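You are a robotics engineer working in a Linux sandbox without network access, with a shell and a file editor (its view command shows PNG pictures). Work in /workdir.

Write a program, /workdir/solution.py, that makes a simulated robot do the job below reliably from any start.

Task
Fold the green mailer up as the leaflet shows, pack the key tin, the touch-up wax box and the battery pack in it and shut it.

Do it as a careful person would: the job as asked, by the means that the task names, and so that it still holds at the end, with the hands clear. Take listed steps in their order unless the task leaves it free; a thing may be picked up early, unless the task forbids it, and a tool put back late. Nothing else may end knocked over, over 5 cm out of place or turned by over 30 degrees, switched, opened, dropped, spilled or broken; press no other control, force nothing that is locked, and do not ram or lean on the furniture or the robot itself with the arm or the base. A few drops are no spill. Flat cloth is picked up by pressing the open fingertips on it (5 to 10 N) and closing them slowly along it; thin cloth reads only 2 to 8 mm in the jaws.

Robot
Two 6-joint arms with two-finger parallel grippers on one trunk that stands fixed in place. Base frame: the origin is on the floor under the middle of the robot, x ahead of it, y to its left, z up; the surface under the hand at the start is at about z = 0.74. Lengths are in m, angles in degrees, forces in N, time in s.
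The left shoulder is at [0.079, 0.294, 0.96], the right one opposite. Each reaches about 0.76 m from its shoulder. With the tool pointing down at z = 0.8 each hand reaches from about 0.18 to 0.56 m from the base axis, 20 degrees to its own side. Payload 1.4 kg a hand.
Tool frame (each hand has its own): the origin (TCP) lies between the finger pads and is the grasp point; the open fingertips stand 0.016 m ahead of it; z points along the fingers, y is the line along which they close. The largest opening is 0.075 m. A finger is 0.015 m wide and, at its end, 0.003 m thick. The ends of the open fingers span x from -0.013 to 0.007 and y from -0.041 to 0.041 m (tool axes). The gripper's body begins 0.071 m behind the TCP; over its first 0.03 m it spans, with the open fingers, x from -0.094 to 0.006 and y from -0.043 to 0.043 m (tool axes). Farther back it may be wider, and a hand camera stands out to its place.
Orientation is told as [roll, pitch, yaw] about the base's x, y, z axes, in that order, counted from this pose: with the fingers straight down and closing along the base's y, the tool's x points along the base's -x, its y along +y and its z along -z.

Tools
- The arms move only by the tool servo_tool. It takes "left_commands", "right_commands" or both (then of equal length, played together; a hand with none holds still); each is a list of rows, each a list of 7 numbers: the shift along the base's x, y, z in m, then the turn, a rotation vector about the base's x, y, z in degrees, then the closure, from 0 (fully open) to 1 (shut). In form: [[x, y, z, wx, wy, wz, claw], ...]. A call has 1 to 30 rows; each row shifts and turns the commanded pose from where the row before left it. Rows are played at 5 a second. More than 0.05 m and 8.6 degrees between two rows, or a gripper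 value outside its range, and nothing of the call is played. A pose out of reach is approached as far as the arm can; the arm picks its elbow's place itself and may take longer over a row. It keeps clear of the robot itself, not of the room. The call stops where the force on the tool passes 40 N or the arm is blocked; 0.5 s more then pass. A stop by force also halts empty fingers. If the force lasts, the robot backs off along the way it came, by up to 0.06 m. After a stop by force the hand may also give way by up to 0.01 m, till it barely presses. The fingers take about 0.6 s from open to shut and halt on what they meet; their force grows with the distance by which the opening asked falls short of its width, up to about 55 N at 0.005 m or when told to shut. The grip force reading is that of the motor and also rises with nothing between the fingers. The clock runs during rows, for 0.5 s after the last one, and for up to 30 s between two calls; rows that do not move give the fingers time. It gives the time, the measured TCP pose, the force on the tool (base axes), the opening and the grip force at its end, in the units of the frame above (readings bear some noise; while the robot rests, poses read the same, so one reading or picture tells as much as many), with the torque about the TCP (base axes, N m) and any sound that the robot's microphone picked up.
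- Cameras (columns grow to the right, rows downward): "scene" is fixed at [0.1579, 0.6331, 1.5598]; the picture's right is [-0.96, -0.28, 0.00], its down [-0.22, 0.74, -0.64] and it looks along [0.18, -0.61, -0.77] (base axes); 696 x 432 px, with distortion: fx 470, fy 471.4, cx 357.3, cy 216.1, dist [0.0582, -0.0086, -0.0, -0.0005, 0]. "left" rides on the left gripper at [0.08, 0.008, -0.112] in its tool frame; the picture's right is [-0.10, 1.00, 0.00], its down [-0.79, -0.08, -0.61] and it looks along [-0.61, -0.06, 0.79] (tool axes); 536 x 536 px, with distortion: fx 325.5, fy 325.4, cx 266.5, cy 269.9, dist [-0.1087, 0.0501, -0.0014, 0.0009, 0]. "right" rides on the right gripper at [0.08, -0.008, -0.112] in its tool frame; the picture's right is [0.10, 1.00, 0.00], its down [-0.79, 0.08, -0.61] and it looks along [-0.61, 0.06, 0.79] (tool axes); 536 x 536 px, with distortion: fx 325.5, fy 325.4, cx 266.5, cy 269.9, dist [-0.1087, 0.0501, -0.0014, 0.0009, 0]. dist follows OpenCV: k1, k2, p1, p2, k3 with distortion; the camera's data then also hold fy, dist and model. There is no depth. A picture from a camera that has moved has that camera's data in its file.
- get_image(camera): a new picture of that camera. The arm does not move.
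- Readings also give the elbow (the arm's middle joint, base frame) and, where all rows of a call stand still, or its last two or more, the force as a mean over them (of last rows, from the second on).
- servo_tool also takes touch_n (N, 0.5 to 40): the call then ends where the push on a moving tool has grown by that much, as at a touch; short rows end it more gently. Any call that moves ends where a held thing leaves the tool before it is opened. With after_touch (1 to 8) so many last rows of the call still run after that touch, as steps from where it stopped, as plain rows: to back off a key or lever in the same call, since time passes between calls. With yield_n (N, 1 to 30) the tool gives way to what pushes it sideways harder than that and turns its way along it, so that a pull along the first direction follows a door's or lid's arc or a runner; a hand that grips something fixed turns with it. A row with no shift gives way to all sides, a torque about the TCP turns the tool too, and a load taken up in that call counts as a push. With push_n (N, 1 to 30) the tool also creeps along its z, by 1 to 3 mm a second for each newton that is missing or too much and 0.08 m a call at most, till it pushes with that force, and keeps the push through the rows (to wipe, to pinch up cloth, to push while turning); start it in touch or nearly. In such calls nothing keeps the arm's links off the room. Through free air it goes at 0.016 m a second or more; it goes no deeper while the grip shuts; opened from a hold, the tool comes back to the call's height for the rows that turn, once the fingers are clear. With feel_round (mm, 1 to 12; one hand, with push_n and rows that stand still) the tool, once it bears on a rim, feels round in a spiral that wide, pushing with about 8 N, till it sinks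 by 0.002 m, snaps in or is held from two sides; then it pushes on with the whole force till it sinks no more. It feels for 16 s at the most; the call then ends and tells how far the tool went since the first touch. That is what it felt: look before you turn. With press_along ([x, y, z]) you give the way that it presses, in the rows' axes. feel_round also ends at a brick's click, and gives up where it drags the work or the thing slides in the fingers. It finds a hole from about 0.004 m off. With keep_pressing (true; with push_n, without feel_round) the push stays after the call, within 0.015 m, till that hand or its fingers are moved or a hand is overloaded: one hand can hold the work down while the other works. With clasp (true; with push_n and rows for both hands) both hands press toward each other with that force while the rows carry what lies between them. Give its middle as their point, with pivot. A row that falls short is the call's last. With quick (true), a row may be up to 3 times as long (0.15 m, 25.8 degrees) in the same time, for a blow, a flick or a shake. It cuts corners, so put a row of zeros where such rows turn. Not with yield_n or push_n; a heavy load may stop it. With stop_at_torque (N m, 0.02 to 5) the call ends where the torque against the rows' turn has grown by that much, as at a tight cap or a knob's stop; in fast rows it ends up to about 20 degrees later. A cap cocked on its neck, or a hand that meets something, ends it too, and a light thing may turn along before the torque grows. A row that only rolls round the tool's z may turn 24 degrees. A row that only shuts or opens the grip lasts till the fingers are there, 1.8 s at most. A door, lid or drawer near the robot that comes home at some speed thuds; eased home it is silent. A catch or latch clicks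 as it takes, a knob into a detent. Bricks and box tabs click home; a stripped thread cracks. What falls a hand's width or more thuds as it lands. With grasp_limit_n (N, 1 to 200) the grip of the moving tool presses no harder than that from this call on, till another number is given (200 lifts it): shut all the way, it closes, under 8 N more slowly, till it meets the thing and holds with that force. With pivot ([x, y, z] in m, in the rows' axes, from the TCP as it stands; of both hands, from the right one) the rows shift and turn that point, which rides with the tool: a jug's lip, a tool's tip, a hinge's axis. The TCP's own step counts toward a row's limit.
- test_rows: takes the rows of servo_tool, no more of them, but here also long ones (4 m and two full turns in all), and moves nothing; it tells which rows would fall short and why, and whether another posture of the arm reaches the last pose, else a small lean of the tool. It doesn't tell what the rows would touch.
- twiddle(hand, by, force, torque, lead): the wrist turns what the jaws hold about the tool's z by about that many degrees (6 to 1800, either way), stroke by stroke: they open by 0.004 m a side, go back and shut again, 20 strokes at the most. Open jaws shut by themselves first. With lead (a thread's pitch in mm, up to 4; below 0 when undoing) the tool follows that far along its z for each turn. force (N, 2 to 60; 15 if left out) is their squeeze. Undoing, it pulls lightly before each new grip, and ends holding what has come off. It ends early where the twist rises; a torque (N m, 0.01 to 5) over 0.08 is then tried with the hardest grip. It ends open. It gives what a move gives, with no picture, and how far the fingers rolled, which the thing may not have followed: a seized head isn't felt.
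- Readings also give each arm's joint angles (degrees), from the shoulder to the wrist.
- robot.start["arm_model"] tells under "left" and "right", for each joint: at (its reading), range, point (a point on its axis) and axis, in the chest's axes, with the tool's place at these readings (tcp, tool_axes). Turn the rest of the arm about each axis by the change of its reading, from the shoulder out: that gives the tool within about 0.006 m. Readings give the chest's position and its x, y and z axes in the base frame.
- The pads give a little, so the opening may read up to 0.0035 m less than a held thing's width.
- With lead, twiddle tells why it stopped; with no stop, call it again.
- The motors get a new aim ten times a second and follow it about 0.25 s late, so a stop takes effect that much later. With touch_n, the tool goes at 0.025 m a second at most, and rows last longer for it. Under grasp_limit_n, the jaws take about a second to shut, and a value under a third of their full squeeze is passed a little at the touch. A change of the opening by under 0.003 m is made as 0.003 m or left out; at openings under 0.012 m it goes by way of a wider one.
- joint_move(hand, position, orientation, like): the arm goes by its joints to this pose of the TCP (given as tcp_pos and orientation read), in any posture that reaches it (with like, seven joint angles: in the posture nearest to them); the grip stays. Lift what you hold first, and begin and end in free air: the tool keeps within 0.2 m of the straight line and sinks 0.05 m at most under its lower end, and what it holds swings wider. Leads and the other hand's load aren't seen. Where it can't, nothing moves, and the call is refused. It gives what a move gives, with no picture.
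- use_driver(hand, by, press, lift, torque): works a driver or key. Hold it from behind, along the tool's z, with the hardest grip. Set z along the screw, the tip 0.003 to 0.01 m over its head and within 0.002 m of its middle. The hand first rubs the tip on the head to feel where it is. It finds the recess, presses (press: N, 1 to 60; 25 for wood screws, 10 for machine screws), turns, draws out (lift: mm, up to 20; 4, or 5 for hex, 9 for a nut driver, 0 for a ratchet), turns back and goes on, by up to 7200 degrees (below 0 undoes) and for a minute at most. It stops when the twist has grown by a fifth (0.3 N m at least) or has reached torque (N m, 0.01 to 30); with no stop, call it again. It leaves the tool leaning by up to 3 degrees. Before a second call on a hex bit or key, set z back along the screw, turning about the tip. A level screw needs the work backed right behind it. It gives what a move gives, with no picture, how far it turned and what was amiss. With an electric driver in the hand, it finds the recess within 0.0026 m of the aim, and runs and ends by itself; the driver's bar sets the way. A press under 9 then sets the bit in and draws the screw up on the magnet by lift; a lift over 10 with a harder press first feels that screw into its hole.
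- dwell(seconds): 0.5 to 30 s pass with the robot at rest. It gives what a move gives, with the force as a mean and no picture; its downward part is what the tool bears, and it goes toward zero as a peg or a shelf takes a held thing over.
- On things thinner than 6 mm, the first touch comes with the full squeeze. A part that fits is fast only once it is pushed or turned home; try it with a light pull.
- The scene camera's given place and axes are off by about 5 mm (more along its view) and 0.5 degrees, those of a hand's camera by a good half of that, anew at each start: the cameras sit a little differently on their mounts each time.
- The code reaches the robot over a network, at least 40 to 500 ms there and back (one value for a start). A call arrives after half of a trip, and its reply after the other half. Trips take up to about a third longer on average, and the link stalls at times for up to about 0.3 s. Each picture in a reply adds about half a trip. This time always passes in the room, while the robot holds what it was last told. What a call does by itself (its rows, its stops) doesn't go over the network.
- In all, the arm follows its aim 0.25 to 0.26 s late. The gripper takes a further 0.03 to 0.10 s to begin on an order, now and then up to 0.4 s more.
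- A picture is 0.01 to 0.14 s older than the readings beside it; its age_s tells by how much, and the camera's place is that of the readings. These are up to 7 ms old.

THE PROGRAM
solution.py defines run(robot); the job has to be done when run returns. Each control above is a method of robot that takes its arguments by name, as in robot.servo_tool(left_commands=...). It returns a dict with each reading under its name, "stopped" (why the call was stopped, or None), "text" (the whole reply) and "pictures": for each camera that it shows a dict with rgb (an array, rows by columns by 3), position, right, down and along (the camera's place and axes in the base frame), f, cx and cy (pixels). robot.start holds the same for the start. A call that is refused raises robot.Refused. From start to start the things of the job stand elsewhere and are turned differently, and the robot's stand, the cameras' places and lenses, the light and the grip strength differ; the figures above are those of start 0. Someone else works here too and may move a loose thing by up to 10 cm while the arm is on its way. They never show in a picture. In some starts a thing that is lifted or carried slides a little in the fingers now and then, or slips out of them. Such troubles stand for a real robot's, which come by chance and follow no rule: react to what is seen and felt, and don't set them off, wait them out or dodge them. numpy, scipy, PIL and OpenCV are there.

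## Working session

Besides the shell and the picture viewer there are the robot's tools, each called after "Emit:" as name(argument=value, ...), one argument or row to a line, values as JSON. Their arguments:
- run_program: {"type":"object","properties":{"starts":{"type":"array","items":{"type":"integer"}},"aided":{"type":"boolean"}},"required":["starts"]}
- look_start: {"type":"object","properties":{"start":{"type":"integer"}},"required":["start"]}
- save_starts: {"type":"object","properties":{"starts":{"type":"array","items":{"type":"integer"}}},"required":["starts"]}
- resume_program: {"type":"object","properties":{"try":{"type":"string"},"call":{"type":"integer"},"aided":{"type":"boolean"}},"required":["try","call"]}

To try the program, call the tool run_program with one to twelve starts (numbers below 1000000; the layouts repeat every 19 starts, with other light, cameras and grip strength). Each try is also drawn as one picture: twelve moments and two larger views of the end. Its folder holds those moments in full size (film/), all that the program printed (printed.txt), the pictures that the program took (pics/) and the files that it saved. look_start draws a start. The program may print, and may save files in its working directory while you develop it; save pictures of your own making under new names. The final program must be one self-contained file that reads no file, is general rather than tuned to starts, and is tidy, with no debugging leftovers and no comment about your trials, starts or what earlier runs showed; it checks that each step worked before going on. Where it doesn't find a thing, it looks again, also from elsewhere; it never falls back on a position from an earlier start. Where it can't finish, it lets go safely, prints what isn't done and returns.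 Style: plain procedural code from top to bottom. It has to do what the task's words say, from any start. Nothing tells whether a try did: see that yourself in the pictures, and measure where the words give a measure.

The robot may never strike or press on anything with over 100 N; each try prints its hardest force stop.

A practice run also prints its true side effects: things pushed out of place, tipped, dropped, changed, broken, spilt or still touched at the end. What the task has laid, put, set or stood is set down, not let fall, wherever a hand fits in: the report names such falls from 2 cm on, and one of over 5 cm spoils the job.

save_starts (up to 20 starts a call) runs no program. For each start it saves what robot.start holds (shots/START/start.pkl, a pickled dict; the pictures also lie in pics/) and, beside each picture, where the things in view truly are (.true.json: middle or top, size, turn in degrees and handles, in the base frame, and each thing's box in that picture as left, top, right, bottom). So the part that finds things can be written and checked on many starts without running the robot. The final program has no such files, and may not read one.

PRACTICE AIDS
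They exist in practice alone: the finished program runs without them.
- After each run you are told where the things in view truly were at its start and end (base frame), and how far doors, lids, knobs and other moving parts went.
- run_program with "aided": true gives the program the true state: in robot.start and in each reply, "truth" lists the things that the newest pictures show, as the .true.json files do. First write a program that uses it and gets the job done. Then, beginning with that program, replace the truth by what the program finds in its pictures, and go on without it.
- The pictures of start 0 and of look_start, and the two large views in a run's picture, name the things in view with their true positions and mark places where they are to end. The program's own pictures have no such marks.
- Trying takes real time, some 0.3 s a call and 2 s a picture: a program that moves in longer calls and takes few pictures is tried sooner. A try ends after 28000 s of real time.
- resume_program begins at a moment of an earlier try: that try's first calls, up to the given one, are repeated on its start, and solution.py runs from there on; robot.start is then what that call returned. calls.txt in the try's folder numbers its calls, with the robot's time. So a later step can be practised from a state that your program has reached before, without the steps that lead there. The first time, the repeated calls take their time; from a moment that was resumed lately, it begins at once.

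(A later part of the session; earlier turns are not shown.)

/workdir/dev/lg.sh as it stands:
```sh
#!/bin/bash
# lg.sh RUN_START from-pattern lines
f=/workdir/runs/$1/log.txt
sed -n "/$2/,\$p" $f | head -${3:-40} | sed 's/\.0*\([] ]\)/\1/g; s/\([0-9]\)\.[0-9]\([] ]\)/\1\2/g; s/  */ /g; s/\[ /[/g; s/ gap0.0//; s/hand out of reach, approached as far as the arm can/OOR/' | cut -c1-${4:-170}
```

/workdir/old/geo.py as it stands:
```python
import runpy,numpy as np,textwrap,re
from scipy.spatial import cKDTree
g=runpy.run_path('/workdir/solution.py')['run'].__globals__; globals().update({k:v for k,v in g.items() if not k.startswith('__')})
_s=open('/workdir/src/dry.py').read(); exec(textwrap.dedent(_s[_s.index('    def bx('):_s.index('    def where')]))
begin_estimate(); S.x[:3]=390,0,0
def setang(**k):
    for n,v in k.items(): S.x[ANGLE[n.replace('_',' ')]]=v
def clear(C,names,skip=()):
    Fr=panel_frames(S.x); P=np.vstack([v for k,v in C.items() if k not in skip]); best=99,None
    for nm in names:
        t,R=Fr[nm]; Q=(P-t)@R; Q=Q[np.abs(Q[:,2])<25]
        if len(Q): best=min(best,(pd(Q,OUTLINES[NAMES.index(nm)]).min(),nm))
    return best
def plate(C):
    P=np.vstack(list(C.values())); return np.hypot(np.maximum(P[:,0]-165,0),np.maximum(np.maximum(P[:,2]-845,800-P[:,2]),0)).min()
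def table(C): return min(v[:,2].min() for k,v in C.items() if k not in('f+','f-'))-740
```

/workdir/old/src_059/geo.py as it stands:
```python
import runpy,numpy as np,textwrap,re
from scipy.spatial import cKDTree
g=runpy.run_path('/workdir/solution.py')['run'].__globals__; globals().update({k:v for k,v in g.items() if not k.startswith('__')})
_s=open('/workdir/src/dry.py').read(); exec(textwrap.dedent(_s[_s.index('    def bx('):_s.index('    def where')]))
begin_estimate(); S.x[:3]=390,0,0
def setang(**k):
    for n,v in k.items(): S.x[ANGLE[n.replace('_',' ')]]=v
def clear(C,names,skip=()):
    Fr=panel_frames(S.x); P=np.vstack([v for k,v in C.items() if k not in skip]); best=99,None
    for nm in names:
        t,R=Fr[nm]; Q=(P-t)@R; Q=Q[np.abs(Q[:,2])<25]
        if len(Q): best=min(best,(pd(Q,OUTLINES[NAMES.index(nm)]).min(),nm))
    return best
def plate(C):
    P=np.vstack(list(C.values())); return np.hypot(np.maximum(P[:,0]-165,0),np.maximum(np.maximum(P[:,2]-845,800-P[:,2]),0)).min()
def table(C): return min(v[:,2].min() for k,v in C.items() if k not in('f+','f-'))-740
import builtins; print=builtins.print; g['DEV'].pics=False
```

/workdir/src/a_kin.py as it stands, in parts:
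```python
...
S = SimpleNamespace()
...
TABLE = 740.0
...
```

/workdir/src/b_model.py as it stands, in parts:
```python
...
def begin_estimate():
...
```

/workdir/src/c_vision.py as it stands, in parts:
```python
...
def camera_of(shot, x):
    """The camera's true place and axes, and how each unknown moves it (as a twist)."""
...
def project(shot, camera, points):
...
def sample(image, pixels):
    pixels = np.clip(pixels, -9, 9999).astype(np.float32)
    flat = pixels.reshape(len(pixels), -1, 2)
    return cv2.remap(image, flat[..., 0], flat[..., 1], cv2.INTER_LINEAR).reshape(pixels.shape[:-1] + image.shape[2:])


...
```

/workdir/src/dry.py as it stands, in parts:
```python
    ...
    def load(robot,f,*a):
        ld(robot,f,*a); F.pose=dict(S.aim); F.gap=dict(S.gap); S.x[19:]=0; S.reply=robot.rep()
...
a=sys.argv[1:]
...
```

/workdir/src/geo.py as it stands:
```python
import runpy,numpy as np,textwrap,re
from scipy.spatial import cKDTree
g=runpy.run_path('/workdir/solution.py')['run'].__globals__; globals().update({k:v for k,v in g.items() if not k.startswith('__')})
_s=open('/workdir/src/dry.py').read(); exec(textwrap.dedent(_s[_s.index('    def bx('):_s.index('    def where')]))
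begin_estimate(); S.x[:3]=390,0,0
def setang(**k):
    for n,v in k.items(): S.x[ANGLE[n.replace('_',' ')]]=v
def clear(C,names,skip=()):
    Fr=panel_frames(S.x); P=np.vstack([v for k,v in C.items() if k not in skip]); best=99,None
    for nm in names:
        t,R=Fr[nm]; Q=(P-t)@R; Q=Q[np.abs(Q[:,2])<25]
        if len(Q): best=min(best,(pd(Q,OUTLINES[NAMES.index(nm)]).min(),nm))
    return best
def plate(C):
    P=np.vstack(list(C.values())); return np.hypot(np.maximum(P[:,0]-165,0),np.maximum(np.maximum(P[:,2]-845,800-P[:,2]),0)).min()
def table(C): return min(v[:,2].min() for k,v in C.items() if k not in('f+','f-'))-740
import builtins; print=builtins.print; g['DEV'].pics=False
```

```bash
cd /workdir; cat dev/table_test.py; ls shots | tr '\n' ' '; python3 dev/table_test.py 2>&1 | tail -20
```

```text
import sys; sys.path.insert(0,'/workdir/src')
from geo import *
import pickle,json,time
ims=[]
for n in range(19):
    st=pickle.load(open(f'/workdir/shots/{n}/start.pkl','rb')); T={}
    for c in ['scene','left','right']:
        for t in json.load(open(f'/workdir/shots/{n}/pics/000_{c}.true.json'))['things']: T[t['name']]=t
    m=T['green mailer']; begin_estimate(); S.reply=st; S.x[:3]=m['centre'][0]*1000,m['centre'][1]*1000,m['yaw']+90
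    shots=[g['_make'](st,c) for c in ('scene','left','right')]
    t=time.time(); P,v=find_table(shots); t=time.time()-t
    e=lambda y: S.table[0]-(y-S.table[1])*np.tan(S.table[2]*RAD); r=lambda x: S.table[1]+(x-S.table[0])*np.tan(S.table[2]*RAD)
    print(n,S.table.round(),'near',round(e(-75)),round(e(115)),'right',round(r(400)),round(r(550)),'blank margin',round(table_margin(card_points(S.x,6)).min()),'things',[round(table_margin(np.array(T[k]['centre'])*1000)) for k in('touch-up wax box','battery pack')],'rel',((S.x[:2]-S.table[:2])@rz(S.table[2])[:2,:2]).round(),round(t,1))
    im=np.repeat(((v.reshape(50,-1)+1.1)*120).astype(np.uint8)[...,None],3,2); im[np.abs(table_margin(P)).reshape(50,-1)<6,2]=255
    im=cv2.resize(im[::-1,::-1],None,fx=3,fy=3,interpolation=0); cv2.putText(im,str(n),(4,18),0,.6,(0,200,0),2); ims.append(im)
ims.append(ims[0]*0); cv2.imwrite('/workdir/v/a.png',np.vstack([np.hstack(ims[i:i+5]) for i in range(0,20,5)]))
0 1 10 11 12 13 14 15 16 17 18 2 3 4 5 6 7 8 9 0 [ 172. -259.    1.] near 170 169 right -257 -256 blank margin -52 things [95, 42] rel [ 71. 355.] 0.4
1 [ 286. -435.   -0.] near 286 286 right -435 -435 blank margin -8 things [164, 135] rel [133. 356.] 0.1
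2 [ 204. -368.    0.] near 202 202 right -367 -366 blank margin -33 things [183, 91] rel [ 88. 393.] 0.1
3 [ 189. -345.    1.] near 184 180 right -340 -337 blank margin 7 things [139, 184] rel [142. 336.] 0.1
4 [ 167. -380.    0.] near 166 166 right -380 -380 blank margin -57 things [141, 272] rel [ 85. 326.] 0.1
5 [ 190. -369.    0.] near 190 190 right -368 -368 blank margin 6 things [64, 99] rel [148. 308.] 0.1
6 [ 225. -328.   -0.] near 227 229 right -330 -331 blank margin 59 things [146, 82] rel [182. 364.] 0.1
7 [ 179. -450.    0.] near 178 178 right -450 -450 blank margin -23 things [121, 64] rel [106. 375.] 0.1
8 [ 208. -360.    2.] near 199 193 right -354 -349 blank margin 21 things [191, 109] rel [156. 427.] 0.1
9 [ 198. -440.    2.] near 188 183 right -435 -431 blank margin 17 things [118, 103] rel [171. 371.] 0.1
10 [ 167. -365.   -0.] near 167 167 right -365 -365 blank margin -59 things [122, 157] rel [ 81. 334.] 0.1
11 [ 152. -329.   -0.] near 153 154 right -330 -330 blank margin -28 things [191, 195] rel [127. 306.] 0.1
12 [ 238. -395.    0.] near 238 238 right -395 -395 blank margin 48 things [167, 102] rel [191. 377.] 0.1
13 [ 285. -390.   -0.] near 286 286 right -390 -390 blank margin 18 things [155, 159] rel [188. 451.] 0.1
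14 [ 238. -256.   -0.] near 238 238 right -257 -257 blank margin 54 things [88, 94] rel [180. 348.] 0.2
15 [ 288. -377.    0.] near 287 287 right -377 -376 blank margin 6 things [135, 49] rel [139. 408.] 0.1
16 [ 190. -439.    0.] near 189 188 right -438 -437 blank margin -36 things [141, 127] rel [108. 377.] 0.1
17 [ 120. -289.   -6.] near 142 160 right -317 -332 blank margin -29 things [112, 41] rel [121. 343.] 0.1
18 [ 173. -444.    1.] near 164 159 right -439 -435 blank margin 0 things [305, 209] rel [130. 536.] 0.1
```

View /workdir/v/a.png

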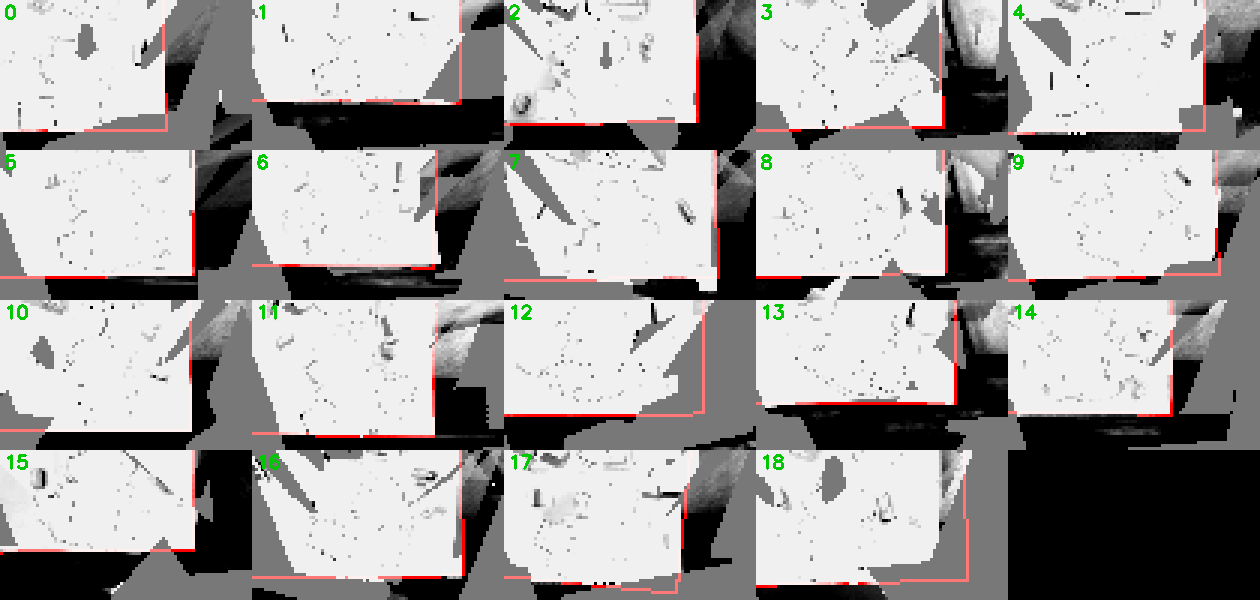

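```bash
cd /workdir/src; cat dry.py dry_hooks.py dall.sh
```

```text
"""kinematic dry run of solution.py with clearance log.  dry.py START [-c] [-v]"""
import sys,pickle,json,os,runpy,io,contextlib,traceback,numpy as np
from scipy.spatial import cKDTree,ConvexHull
from scipy.spatial.transform import Rotation
LOW={}
def main(n,coll,verbose):
    os.makedirs('/tmp/dry',exist_ok=True); os.chdir('/tmp/dry')
    g=runpy.run_path('/workdir/solution.py')['run'].__globals__; S=g['S']; H=g['HANDS']; g['DEV'].pics=False; g['DEV'].dry=True
    st=pickle.load(open(f'/workdir/shots/{n}/start.pkl','rb')); T={}
    for c in ['scene','left','right']:
        for t in json.load(open(f'/workdir/shots/{n}/pics/000_{c}.true.json'))['things']: T[t['name']]=t
    g['DEV'].T=T; m=T['green mailer']; log={}; snaps={}
    def bx(x,y,z,d=9):
        G=np.stack(np.meshgrid(*[np.linspace(a,b,max(2,int(abs(b-a)/d)+1)) for a,b in (x,y,z)],indexing='ij'),-1)
        k=np.ones(G.shape[:3],bool); k[1:-1,1:-1,1:-1]=False; return G[k]
    def local(h,gap):
        out={}
        for s,nm in((1,'f+'),(-1,'f-')):
            P=[]
            for z in np.r_[np.arange(16,-20,-3.),np.arange(-20,-72,-5.)]:
                x0=np.interp(-z,[-16,40,66],[-6,-50,-94]); t=np.interp(-z,[-16,0,45,66],[2.5,6,22,22])
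                for x in np.linspace(x0,6,max(3,int((6-x0)/7))): P+=[(x,s*gap/2,z),(x,s*(gap/2+t*np.interp(x,[-94,-20],[.5,1])),z)]
            out[nm]=np.array(P)
        a=np.radians(np.arange(0,360,20)); s=g['SIDE'][h]
        out['body']=np.vstack([bx((-94,6),(-45,45),(-101,-71))]+[np.c_[-44+31*np.cos(a),31*np.sin(a),a*0+z] for z in range(-105,-200,-12)])
        out['cam']=np.vstack([bx((76,102),(-13+8*s,13+8*s),(-134,-108)),bx((-14,80),(-6,6),(-130,-118))])
        return out
    cache={}
    def cloud(h,p,R,gap):
        k=(h,round(gap/2)); cache.setdefault(k,None)
        if cache[k] is None: cache[k]=local(h,2*k[1])
        C={a:b@R.T+p for a,b in cache[k].items()}; q=g['arm_angles'](h,p,R)[0]; _,_,P,ax=g['arm_chain'](h,q); w=p-R@[44,0,166.3]; tb=g['tube']
        C['wrist']=np.vstack([tb(w-30*g['SIDE'][h]*ax[4],w+90*g['SIDE'][h]*ax[4],30),tb(w,P[3],34)]); C['fore']=np.vstack([tb(P[3],(P[2]+P[3])/2,38),tb(P[2],(P[2]+P[3])/2,40)]); return C
    def pd(P,V):
        E=np.roll(V,-1,0)-V; d=P[:,None,:2]-V
        t=np.clip((d*E).sum(-1)/(E*E).sum(-1),0,1); e=np.linalg.norm(d-t[...,None]*E,axis=-1).min(1)
        z=np.abs(P[:,2])-1.4
        return np.where(g['inside'](P[:,:2],V),z,np.hypot(e,np.maximum(z,0)))
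    def where():
        fs=[f for f in traceback.extract_stack() if f.filename.endswith('solution.py') and f.name not in('f','play','_play','move','push','travel','glide','swing','set_gap','run','<dictcomp>','slide','hop','press','hold')] or [f for f in traceback.extract_stack() if f.name=='run']
        return '>'.join(f.name for f in fs[:-1][-1:])+'>'+fs[-1].name+'['+fs[-1].line[:34]+']'
    class F:
        start=dict(st,truth=list(T.values())); t=0; calls=0; Refused=KeyboardInterrupt
        pose={h:g['read_pose'](st,h) for h in H}; gap={h:75. for h in H}
        def rep(s):
            r={k:v for k,v in st.items() if k!='pictures'}; r['time']=round(s.t,1); s.calls+=1; r['stopped']=None
            for h in H:
                p,R=s.pose[h]; low=min((p+R@[x,y*s.gap[h]/2,16])[2] for x in(-6,6) for y in(-1,1))
                r[h+'_tcp_pos']=list((p+[0,0,max(0,741.5-low)])/1000); r[h+'_orientation']=list(Rotation.from_matrix(R@g['DOWN']).as_euler('xyz',degrees=True)); r[h+'_finger_gap']=max(s.gap[h],2.5,S.carried.size[1] if getattr(S,'carried',0) else 0)/1000; r[h+'_contact_force']=[0,0,20*(low<747.5)]
            return r
        def servo_tool(s,**k):
            rows={h:np.array(k[h+'_commands']) for h in H if h+'_commands' in k}; tag=where(); L=log.setdefault(tag,{})
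            for i in range(len(next(iter(rows.values())))):
                s.t+=.2
                for h,a in rows.items():
                    assert len(a)<=30 and np.linalg.norm(a[i,:3])<.05 and np.linalg.norm(a[i,3:6])<8.6
                    p,R=s.pose[h]; s.pose[h]=p+a[i,:3]*1000,g['turn'](a[i,3:6])@R; s.gap[h]=75*(1-a[i,6])
                    sp=g['arm_angles'](h,*s.pose[h])[1]
                    if sp<4: L[h[0]+' range']=min(L.get(h[0]+' range',99),sp)
                if not coll: continue
                C={h:cloud(h,*s.pose[h],s.gap[h]) for h in H}; x=S.x.copy()
                for h in rows:
                    P=np.vstack(list(C[h].values())); P=P[P[:,2]<740+34]-[x[0],x[1],740]
                    if len(P): LOW.setdefault(tag,[]).append(P)
                for h in H:
                    near=[(np.linalg.norm(p-s.pose[h][0]),k) for k,(hh,p,a) in enumerate(g['DEV'].marks) if hh==h]
                    if near and min(near)[0]<10 and any(w in tag for w in('sweep','fold_front','fold_ears','press_ear','wrap','shut','lower')):
                        for nm,v in g['DEV'].marks[min(near)[1]][2].items(): x[g['ANGLE'][nm]]=v
                Fr=g['panel_frames'](x)
                def put(k,d,lim):
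                    if d<lim:
                        if d<L.get(k,99)-.5: snaps[tag+' '+k]=(C,Fr)
                        L[k]=min(L.get(k,99),d)
                d,j=cKDTree(np.vstack(list(C['left'].values()))).query(np.vstack(list(C['right'].values())),distance_upper_bound=40); i2=d.argmin()
                if d[i2]<32:
                    nm=lambda h,i:np.repeat(list(C[h]),[len(v) for v in C[h].values()])[i]
                    put(f"l.{nm('left',j[i2])}~r.{nm('right',i2)}",d[i2],32)
                for h in rows:
                    for k2,P in C[h].items():
                        put(f'{h[0]}.{k2}/plate',np.hypot(np.maximum(P[:,0]-165,0),np.maximum(np.maximum(P[:,2]-845,800-P[:,2]),0)).min(),16)
                        if k2[0]!='f' or k2=='fore': put(f'{h[0]}.{k2}/table',P[:,2].min()-740,22)
                        if coll>1 or k2 not in('f+','f-'):
                            for nm,V in zip(g['NAMES'],g['OUTLINES']):
                                t,R=Fr[nm]; Q=(P-t)@R; Q=Q[np.abs(Q[:,2])<12]
                                if len(Q): put(f'{h[0]}.{k2}/{g["short"](nm)}',pd(Q,V).min(),8 if k2 not in('f+','f-') else 3)
            s.t+=.7; return s.rep()
        def dwell(s,seconds): s.t+=seconds; return s.rep()
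        def get_image(s,camera): return {'pictures':{camera:st['pictures'][camera]},'time':s.t}
    g['DEV'].quiet=True
    def track(shot,enough):
        if S.cov[g['ANGLE']['lid'],g['ANGLE']['lid']]>900: S.x[g['ANGLE']['lid']]=90
        if S.cov[g['ANGLE']['front'],g['ANGLE']['front']]>900 and g['angle']('front')>60: S.x[:3]+=eval(os.environ.get('OFF','-25,-10,-12'))
        S.cov=np.eye(61)*.1
        S.found=np.full(17,50); S.shown=np.full(17,55); return .9
    g['track']=track; g['match_mailer']=lambda *a:(np.array([m['centre'][0]*1000,m['centre'][1]*1000,m['yaw']+90]),1); g['find_fingertips']=lambda s:True; g['peek']=lambda *a,**k:None
    def spot_thing(shots,thing,*a):
        if thing.place is None: t=T[thing.name]; thing.place=np.array([t['centre'][0]*1000,t['centre'][1]*1000,t['yaw']])
        else: thing.place=thing.place.copy()
        return True
    g['spot_thing']=spot_thing
    ld=g['load']
    def load(robot,f,*a):
        ld(robot,f,*a); F.pose=dict(S.aim); F.gap=dict(S.gap); S.x[19:]=0; S.reply=robot.rep()
    g['load']=load
    if os.path.exists('/workdir/src/dry_hooks.py'): exec(open('/workdir/src/dry_hooks.py').read(),g)
    f=F(); buf=io.StringIO()
    try:
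        with contextlib.redirect_stdout(buf): g['run'](f)
        print(n,'dry ok',round(f.t),f.calls)
    except Exception as e:
        tb=traceback.extract_tb(e.__traceback__); print(n,repr(e),[(x.name,x.lineno) for x in tb if x.filename.endswith('solution.py')],tb[-1].line[:100])
    if verbose: print(buf.getvalue())
    else: print(''.join(l+'\n' for l in buf.getvalue().splitlines() if 'ot done' in l or ': ' in l or 'DRY' in l),end='')
    for tag,L in log.items():
        if L: print('  ',tag,' '.join(f'{k}:{v:.0f}' for k,v in L.items()))
    if '-l' in sys.argv:
        np.save('/tmp/low.npy',np.vstack([p for P in LOW.values() for p in P]))
        for tag,P in LOW.items():
            P=np.vstack(P); P=P[np.abs(P[:,1])>140]
            if len(P): print('LOW',tag,P.min(0).round(),P.max(0).round())
    want=[x[2:] for x in sys.argv if x.startswith('-p')]
    if want:
        import cv2,re; rows=[]
        for w in want:
            k=[k for k in snaps if re.search(w,k)][0]; C,Fr=snaps[k]; o,A=g['mailer_frame'](); views=[]
            for ax,c in (((1,0),(0,-10)),((0,2),(-10,140)),((1,2),(0,140))):
                im=np.full((330,480,3),255,np.uint8); sg=-1 if ax[0]==1 else 1
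                px=lambda P:np.rint(np.c_[240+sg*(((P-o)@A)[:,ax[0]]-c[0]),165-(((P-o)@A)[:,ax[1]]-c[1])]).astype(np.int32)
                for nm,V in zip(g['NAMES'],g['OUTLINES']): cv2.polylines(im,[px(Fr[nm][0]+V@Fr[nm][1][:,:2].T)],True,(0,150,0),1)
                for h in H:
                    for part,P in C[h].items():
                        for Q in ([P] if part not in('body','wrist') else [P[:-144],P[-144:]] if part=='body' else [P[:60],P[60:]]): cv2.polylines(im,[cv2.convexHull(px(Q))],True,(200,0,0) if h=='left' else (0,0,200),1)
                cv2.putText(im,k[-40:] if not views else 'XYZ'[ax[0]]+'XYZ'[ax[1]],(3,12),0,.45,(0,0,0)); views.append(im)
            rows.append(np.hstack(views))
        cv2.imwrite('/workdir/v/a.png',np.vstack(rows))
a=sys.argv[1:]
for n in (range(19) if a[0]=='all' else map(int,a[0].split(','))): main(n,2 if '-f' in a else '-c' in a,'-v' in a)
import sys as _sys
DEV.marks=[]
def pushing(h,point,R,force,tip=TIP):
    p=at(point,R,tip); L=_sys._getframe(1).f_locals; L2=_sys._getframe(2).f_locals; fn=_sys._getframe(1).f_code.co_qualname.split('.')[0]
    ang={'sweep_lid':lambda:{'back':L['a']},'fold_front':lambda:{'front':L['a']},'fold_ears':lambda:{L2['ear']:L['e']}}.get(fn)
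    if 'angles' in L and isinstance(L['angles'],dict): DEV.marks.append((h,p[0],dict(L['angles'])))
    elif ang and np.linalg.norm(force)>0: DEV.marks.append((h,p[0],ang()))
    return p

if os.environ.get('SOFT'):
    def aim_for(h,pose):
        sp=arm_angles(h,*pose)[1]
        if sp<4:
            import traceback; k='>'.join(f.name for f in traceback.extract_stack() if f.filename.endswith('solution.py') and f.name not in('run','line','arc','glide','swing','slide'))+' '+h[0]
            DEV.reach[k]=min(DEV.reach.get(k,9),round(sp))
        return arm_pose(h,arm_angles(h,*pose)[0])
    DEV.reach={}
    import atexit; atexit.register(lambda:print('   REACH',DEV.reach))

_sa,_pc,_sb=set_aside,pull_closer,slide_blank
def set_aside(t,*a):
    p=t.place.copy(); _sa(t,*a); print('DRY aside',t.name[:3],p.round(),t.place.round())
def pull_closer(h,t):
    p=t.place.copy(); _pc(h,t); print('DRY pull',t.name[:3],p.round(),t.place.round())
#!/bin/bash
( python3 dry.py 0,1,2,3,4,5,6,7,8,9 "$@" > /tmp/d1.txt 2>&1 & python3 dry.py 10,11,12,13,14,15,16,17,18 "$@" > /tmp/d2.txt 2>&1; wait )
cat /tmp/d1.txt /tmp/d2.txt | grep -v "^   " | cut -c1-200 | tr '\n' ';' | sed 's/;\([0-9][0-9]* \)/\n\1/g; s/DRY //g; s/\.//g; s/  */ /g; s/\[ /[/g; s/ dry ok//g; s/aside //g' | cut -c1-260; echo
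```

```bash
cd /workdir; dev/lg.sh 060_start13 "DONE making" 40 150; echo; dev/lg.sh 060_start9 "DONE making" 40 150;  for s in 0 1 2 3 5 16; do echo "-- $s"; sed -n '/DONE making/,/DONE squaring the blank/p' runs/060_start$s/log.txt | grep -E "DONE|lr t" | sed 's/  */ /g' | cut -c1-110; done
```

```text
== DONE making room round the mailer t 38 call 30
 #15 l t42 217/281 d[1 0 1] box[465 70 -34] T[474 61 -35] 
 l t45 aim[-46 77 -5] at[-42 74 2] F[4 2 13]
 #16 r t49 172/229 d[-1 0 1] box[466 70 -34] T[474 61 -35] 
 r t52 aim[-42 -95 -9] at[-41 -77 2] F[1 1 15]
 l t54 aim[-63 83 -3] at[-29 75 3] F[7 2 10]
 r t54 aim[-57 -101 -9] at[-40 -71 2] F[2 5 9]
 #17 lr t57 523/555 d[-52 -26 -1] box[421 53 -18] T[432 43 -20] 
 #18 l t59 228/280 d[-1 -1 0] box[421 53 -18] T[432 43 -20] 
 l t62 aim[-48 80 -3] at[-42 74 2] F[3 1 12]
 #19 r t64 191/234 d[1 -1 1] box[421 54 -19] T[432 43 -20] 
 r t67 aim[-46 -93 -6] at[-40 -76 3] F[-0 -2 13]
 l t69 aim[-63 83 -3] at[-31 76 3] F[6 3 9]
 r t69 aim[-45 -98 -7] at[-43 -73 3] F[-4 3 10]
 #20 lr t72 509/544 d[-33 -10 -1] box[412 47 -13] T[424 38 -14] 
 #21 l t74 223/281 d[-2 0 0] box[413 47 -13] T[424 38 -14] 
 l t76 aim[-48 81 -3] at[-42 75 2] F[4 -0 9]
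 #22 r t78 188/236 d[1 -1 1] box[412 48 -13] T[424 38 -14] 
 r t81 aim[-47 -91 -6] at[-40 -77 3] F[-2 -3 11]
 l t83 aim[-64 84 -3] at[-29 76 2] F[6 3 11]
 r t83 aim[-38 -92 -5] at[-44 -74 3] F[-6 1 10]
 #23 lr t86 502/528 d[-28 -6 0] box[410 46 -11] T[423 37 -12] 
 #24 l t88 227/278 d[-2 0 0] box[411 46 -11] T[423 37 -12] 
 l t91 aim[-48 82 -3] at[-43 76 2] F[-0 0 9]
 #25 r t93 188/230 d[0 -1 1] box[411 47 -11] T[423 37 -12] 
 r t96 aim[-47 -91 -5] at[-41 -77 2] F[-1 -1 12]
 l t98 aim[-65 85 -4 ] at[-32 76 2] F[7 1 8]
 r t98 aim[-36 -90 -4] at[-45 -73 3] F[-8 1 10]
 #26 lr t101 506/530 d[-25 -5 -1] box[409 46 -10] T[423 37 -11] 
Not done: squaring the blank up, and what comes after it.

== DONE making room round the mailer t 47 call 33
 #15 l t53 135/176 d[1 0 1] box[359 -66 -21] T[359 -65 -21] 
 l t56 aim[-3 83 -6] at[3 75 2] F[2 -1 13]
 #16 r t59 119/158 d[1 0 1] box[360 -65 -21] T[359 -65 -21] 
 r t62 aim[-1 -89 -2] at[4 -76 3] F[1 -0 16]
 !! 64 stopped in row 6 (right hand): the force on the tool passed its limit {}
squaring the blank up: a hand was stopped on its way
 #17 lr t72 159/550 FAIL d[0 0 0] box[359 20 0] T[358 -46 -18] 
 #18 slr t79 441/468 d[2 -1 0] box[358 -46 -18] T[358 -46 -18] 
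 #19 lr t83 507/555 d[0 2 0] box[358 -47 -18] T[358 -46 -18] 
 #20 l t85 135/176 d[0 0 0] box[358 -47 -18] T[358 -46 -18] 
 l t89 aim[-3 83 -5] at[1 79 2] F[-2 1 16]
 #21 r t91 120/161 d[3 -1 1] box[357 -45 -18] T[358 -46 -18] 
 r t94 aim[-1 -89 -2] at[5 -77 3] F[2 -1 19]
 !! 95 stopped in row 4 (right hand): the force on the tool passed its limit {}
squaring the blank up: a hand was stopped on its way
 #22 lr t103 488/522 d[-53 41 0] box[357 -42 -17] T[357 -42 -18] 
 #23 l t106 134/172 d[1 3 0] box[356 -43 -17] T[357 -42 -18] 
 l t109 aim[-3 83 -5] at[1 80 2 ] F[-0 1 17]
 #24 r t111 120/166 d[0 0 1] box[357 -42 -17] T[357 -42 -18] 
 r t114 aim[-0 -89 -2] at[4 -77 3 ] F[1 0 19]
 !! 116 stopped in row 5 (right hand): the force on the tool passed its limit {}
squaring the blank up: a hand was stopped on its way
 #25 lr t123 493/523 d[-47 37 0] box[356 -37 -16] T[358 -37 -17] 
 #26 l t126 128/170 d[0 2 0] box[355 -37 -16] T[358 -37 -17] 
 l t130 aim[-2 84 -5] at[0 80 1] F[-2 1 18]
 #27 r t132 126/168 d[-1 0 0] box[356 -37 -16] T[358 -37 -17] 
 r t135 aim[-0 -89 -3 ] at[6 -77 3] F[-1 -0 17]
 !! 137 stopped in row 7 (right hand): the force on the tool passed its limit {}
squaring the blank up: a hand was stopped on its way
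 #28 lr t144 498/540 d[-38 27 1] box[356 -23 -14] T[357 -25 -15] 
Not done: squaring the blank up, and what comes after it.
-- 0
-- 1
== DONE making room round the mailer t 95.8 call 66
 #19 lr t115 482/533 d[10 20 0] box[396 2 4] T[407 -1 4] 
== DONE squaring the blank up t 114.7 call 77
-- 2
== DONE making room round the mailer t 93.5 call 67
== DONE squaring the blank up t 93.5 call 67
-- 3
== DONE making room round the mailer t 85.2 call 58
 #18 lr t103 457/500 d[12 12 1] box[327 10 5] T[324 16 6] 
== DONE squaring the blank up t 103.0 call 69
-- 5
== DONE making room round the mailer t 88.6 call 52
 #18 lr t109 477/516 d[22 29 1] box[334 -8 7] T[335 -5 8] 
 #21 lr t127 482/517 d[17 21 1] box[334 0 6] T[335 3 6] 
 #24 lr t144 473/516 d[14 16 1] box[334 6 5] T[336 9 5] 
== DONE squaring the blank up t 143.9 call 85
-- 16
== DONE making room round the mailer t 70.0 call 51
 #18 lr t90 42/410 FAIL d[0 0 0] box[295 20 0] T[297 -40 -13] 
 #19 slr t98 341/371 d[-7 3 0] box[294 -34 -12] T[297 -40 -13] 
 #20 lr t100 425/462 d[ 1 2 -2] box[294 -35 -12] T[297 -40 -13] 
 #23 lr t115 449/479 d[-4 5 -1] box[293 14 -3] T[297 9 -4] 
== DONE squaring the blank up t 115.3 call 83
```

```bash
cd /workdir; cat > dev/ortho.py <<'E'
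import sys; sys.path.insert(0,'/workdir/src')
from geo import *
import pickle,json
ims=[]
for n in map(int,sys.argv[1].split(',')):
    st=pickle.load(open(f'/workdir/shots/{n}/start.pkl','rb')); begin_estimate(); S.reply=st
    s=g['_make'](st,'scene'); xs,ys=np.meshgrid(np.arange(760,300,-2.),np.arange(400,-400,-2.),indexing='ij')
    im=sample(s.rgb,project(s,camera_of(s,S.x),np.stack([xs,ys,TABLE+0*xs],-1))); im=(255*(im/255)**.7).astype(np.uint8)
    for x in (500,550,600,650,700): cv2.putText(im,str(x),(0,(760-x)//2+4),0,.4,(255,255,0),1); im[(760-x)//2,30::4]=(255,255,0)
    for y in(-200,0,200): im[::4,(400-y)//2]=(255,255,0)
    cv2.putText(im,str(n),(370,220),0,.6,(255,0,0),2); ims.append(im)
cv2.imwrite('/workdir/v/a.png',np.vstack([np.hstack(ims[i:i+4]) for i in range(0,len(ims),4)])[...,::-1])
E
python3 dev/ortho.py 0,4,10,17,11,7,2,18
```

```text
(no output)
```

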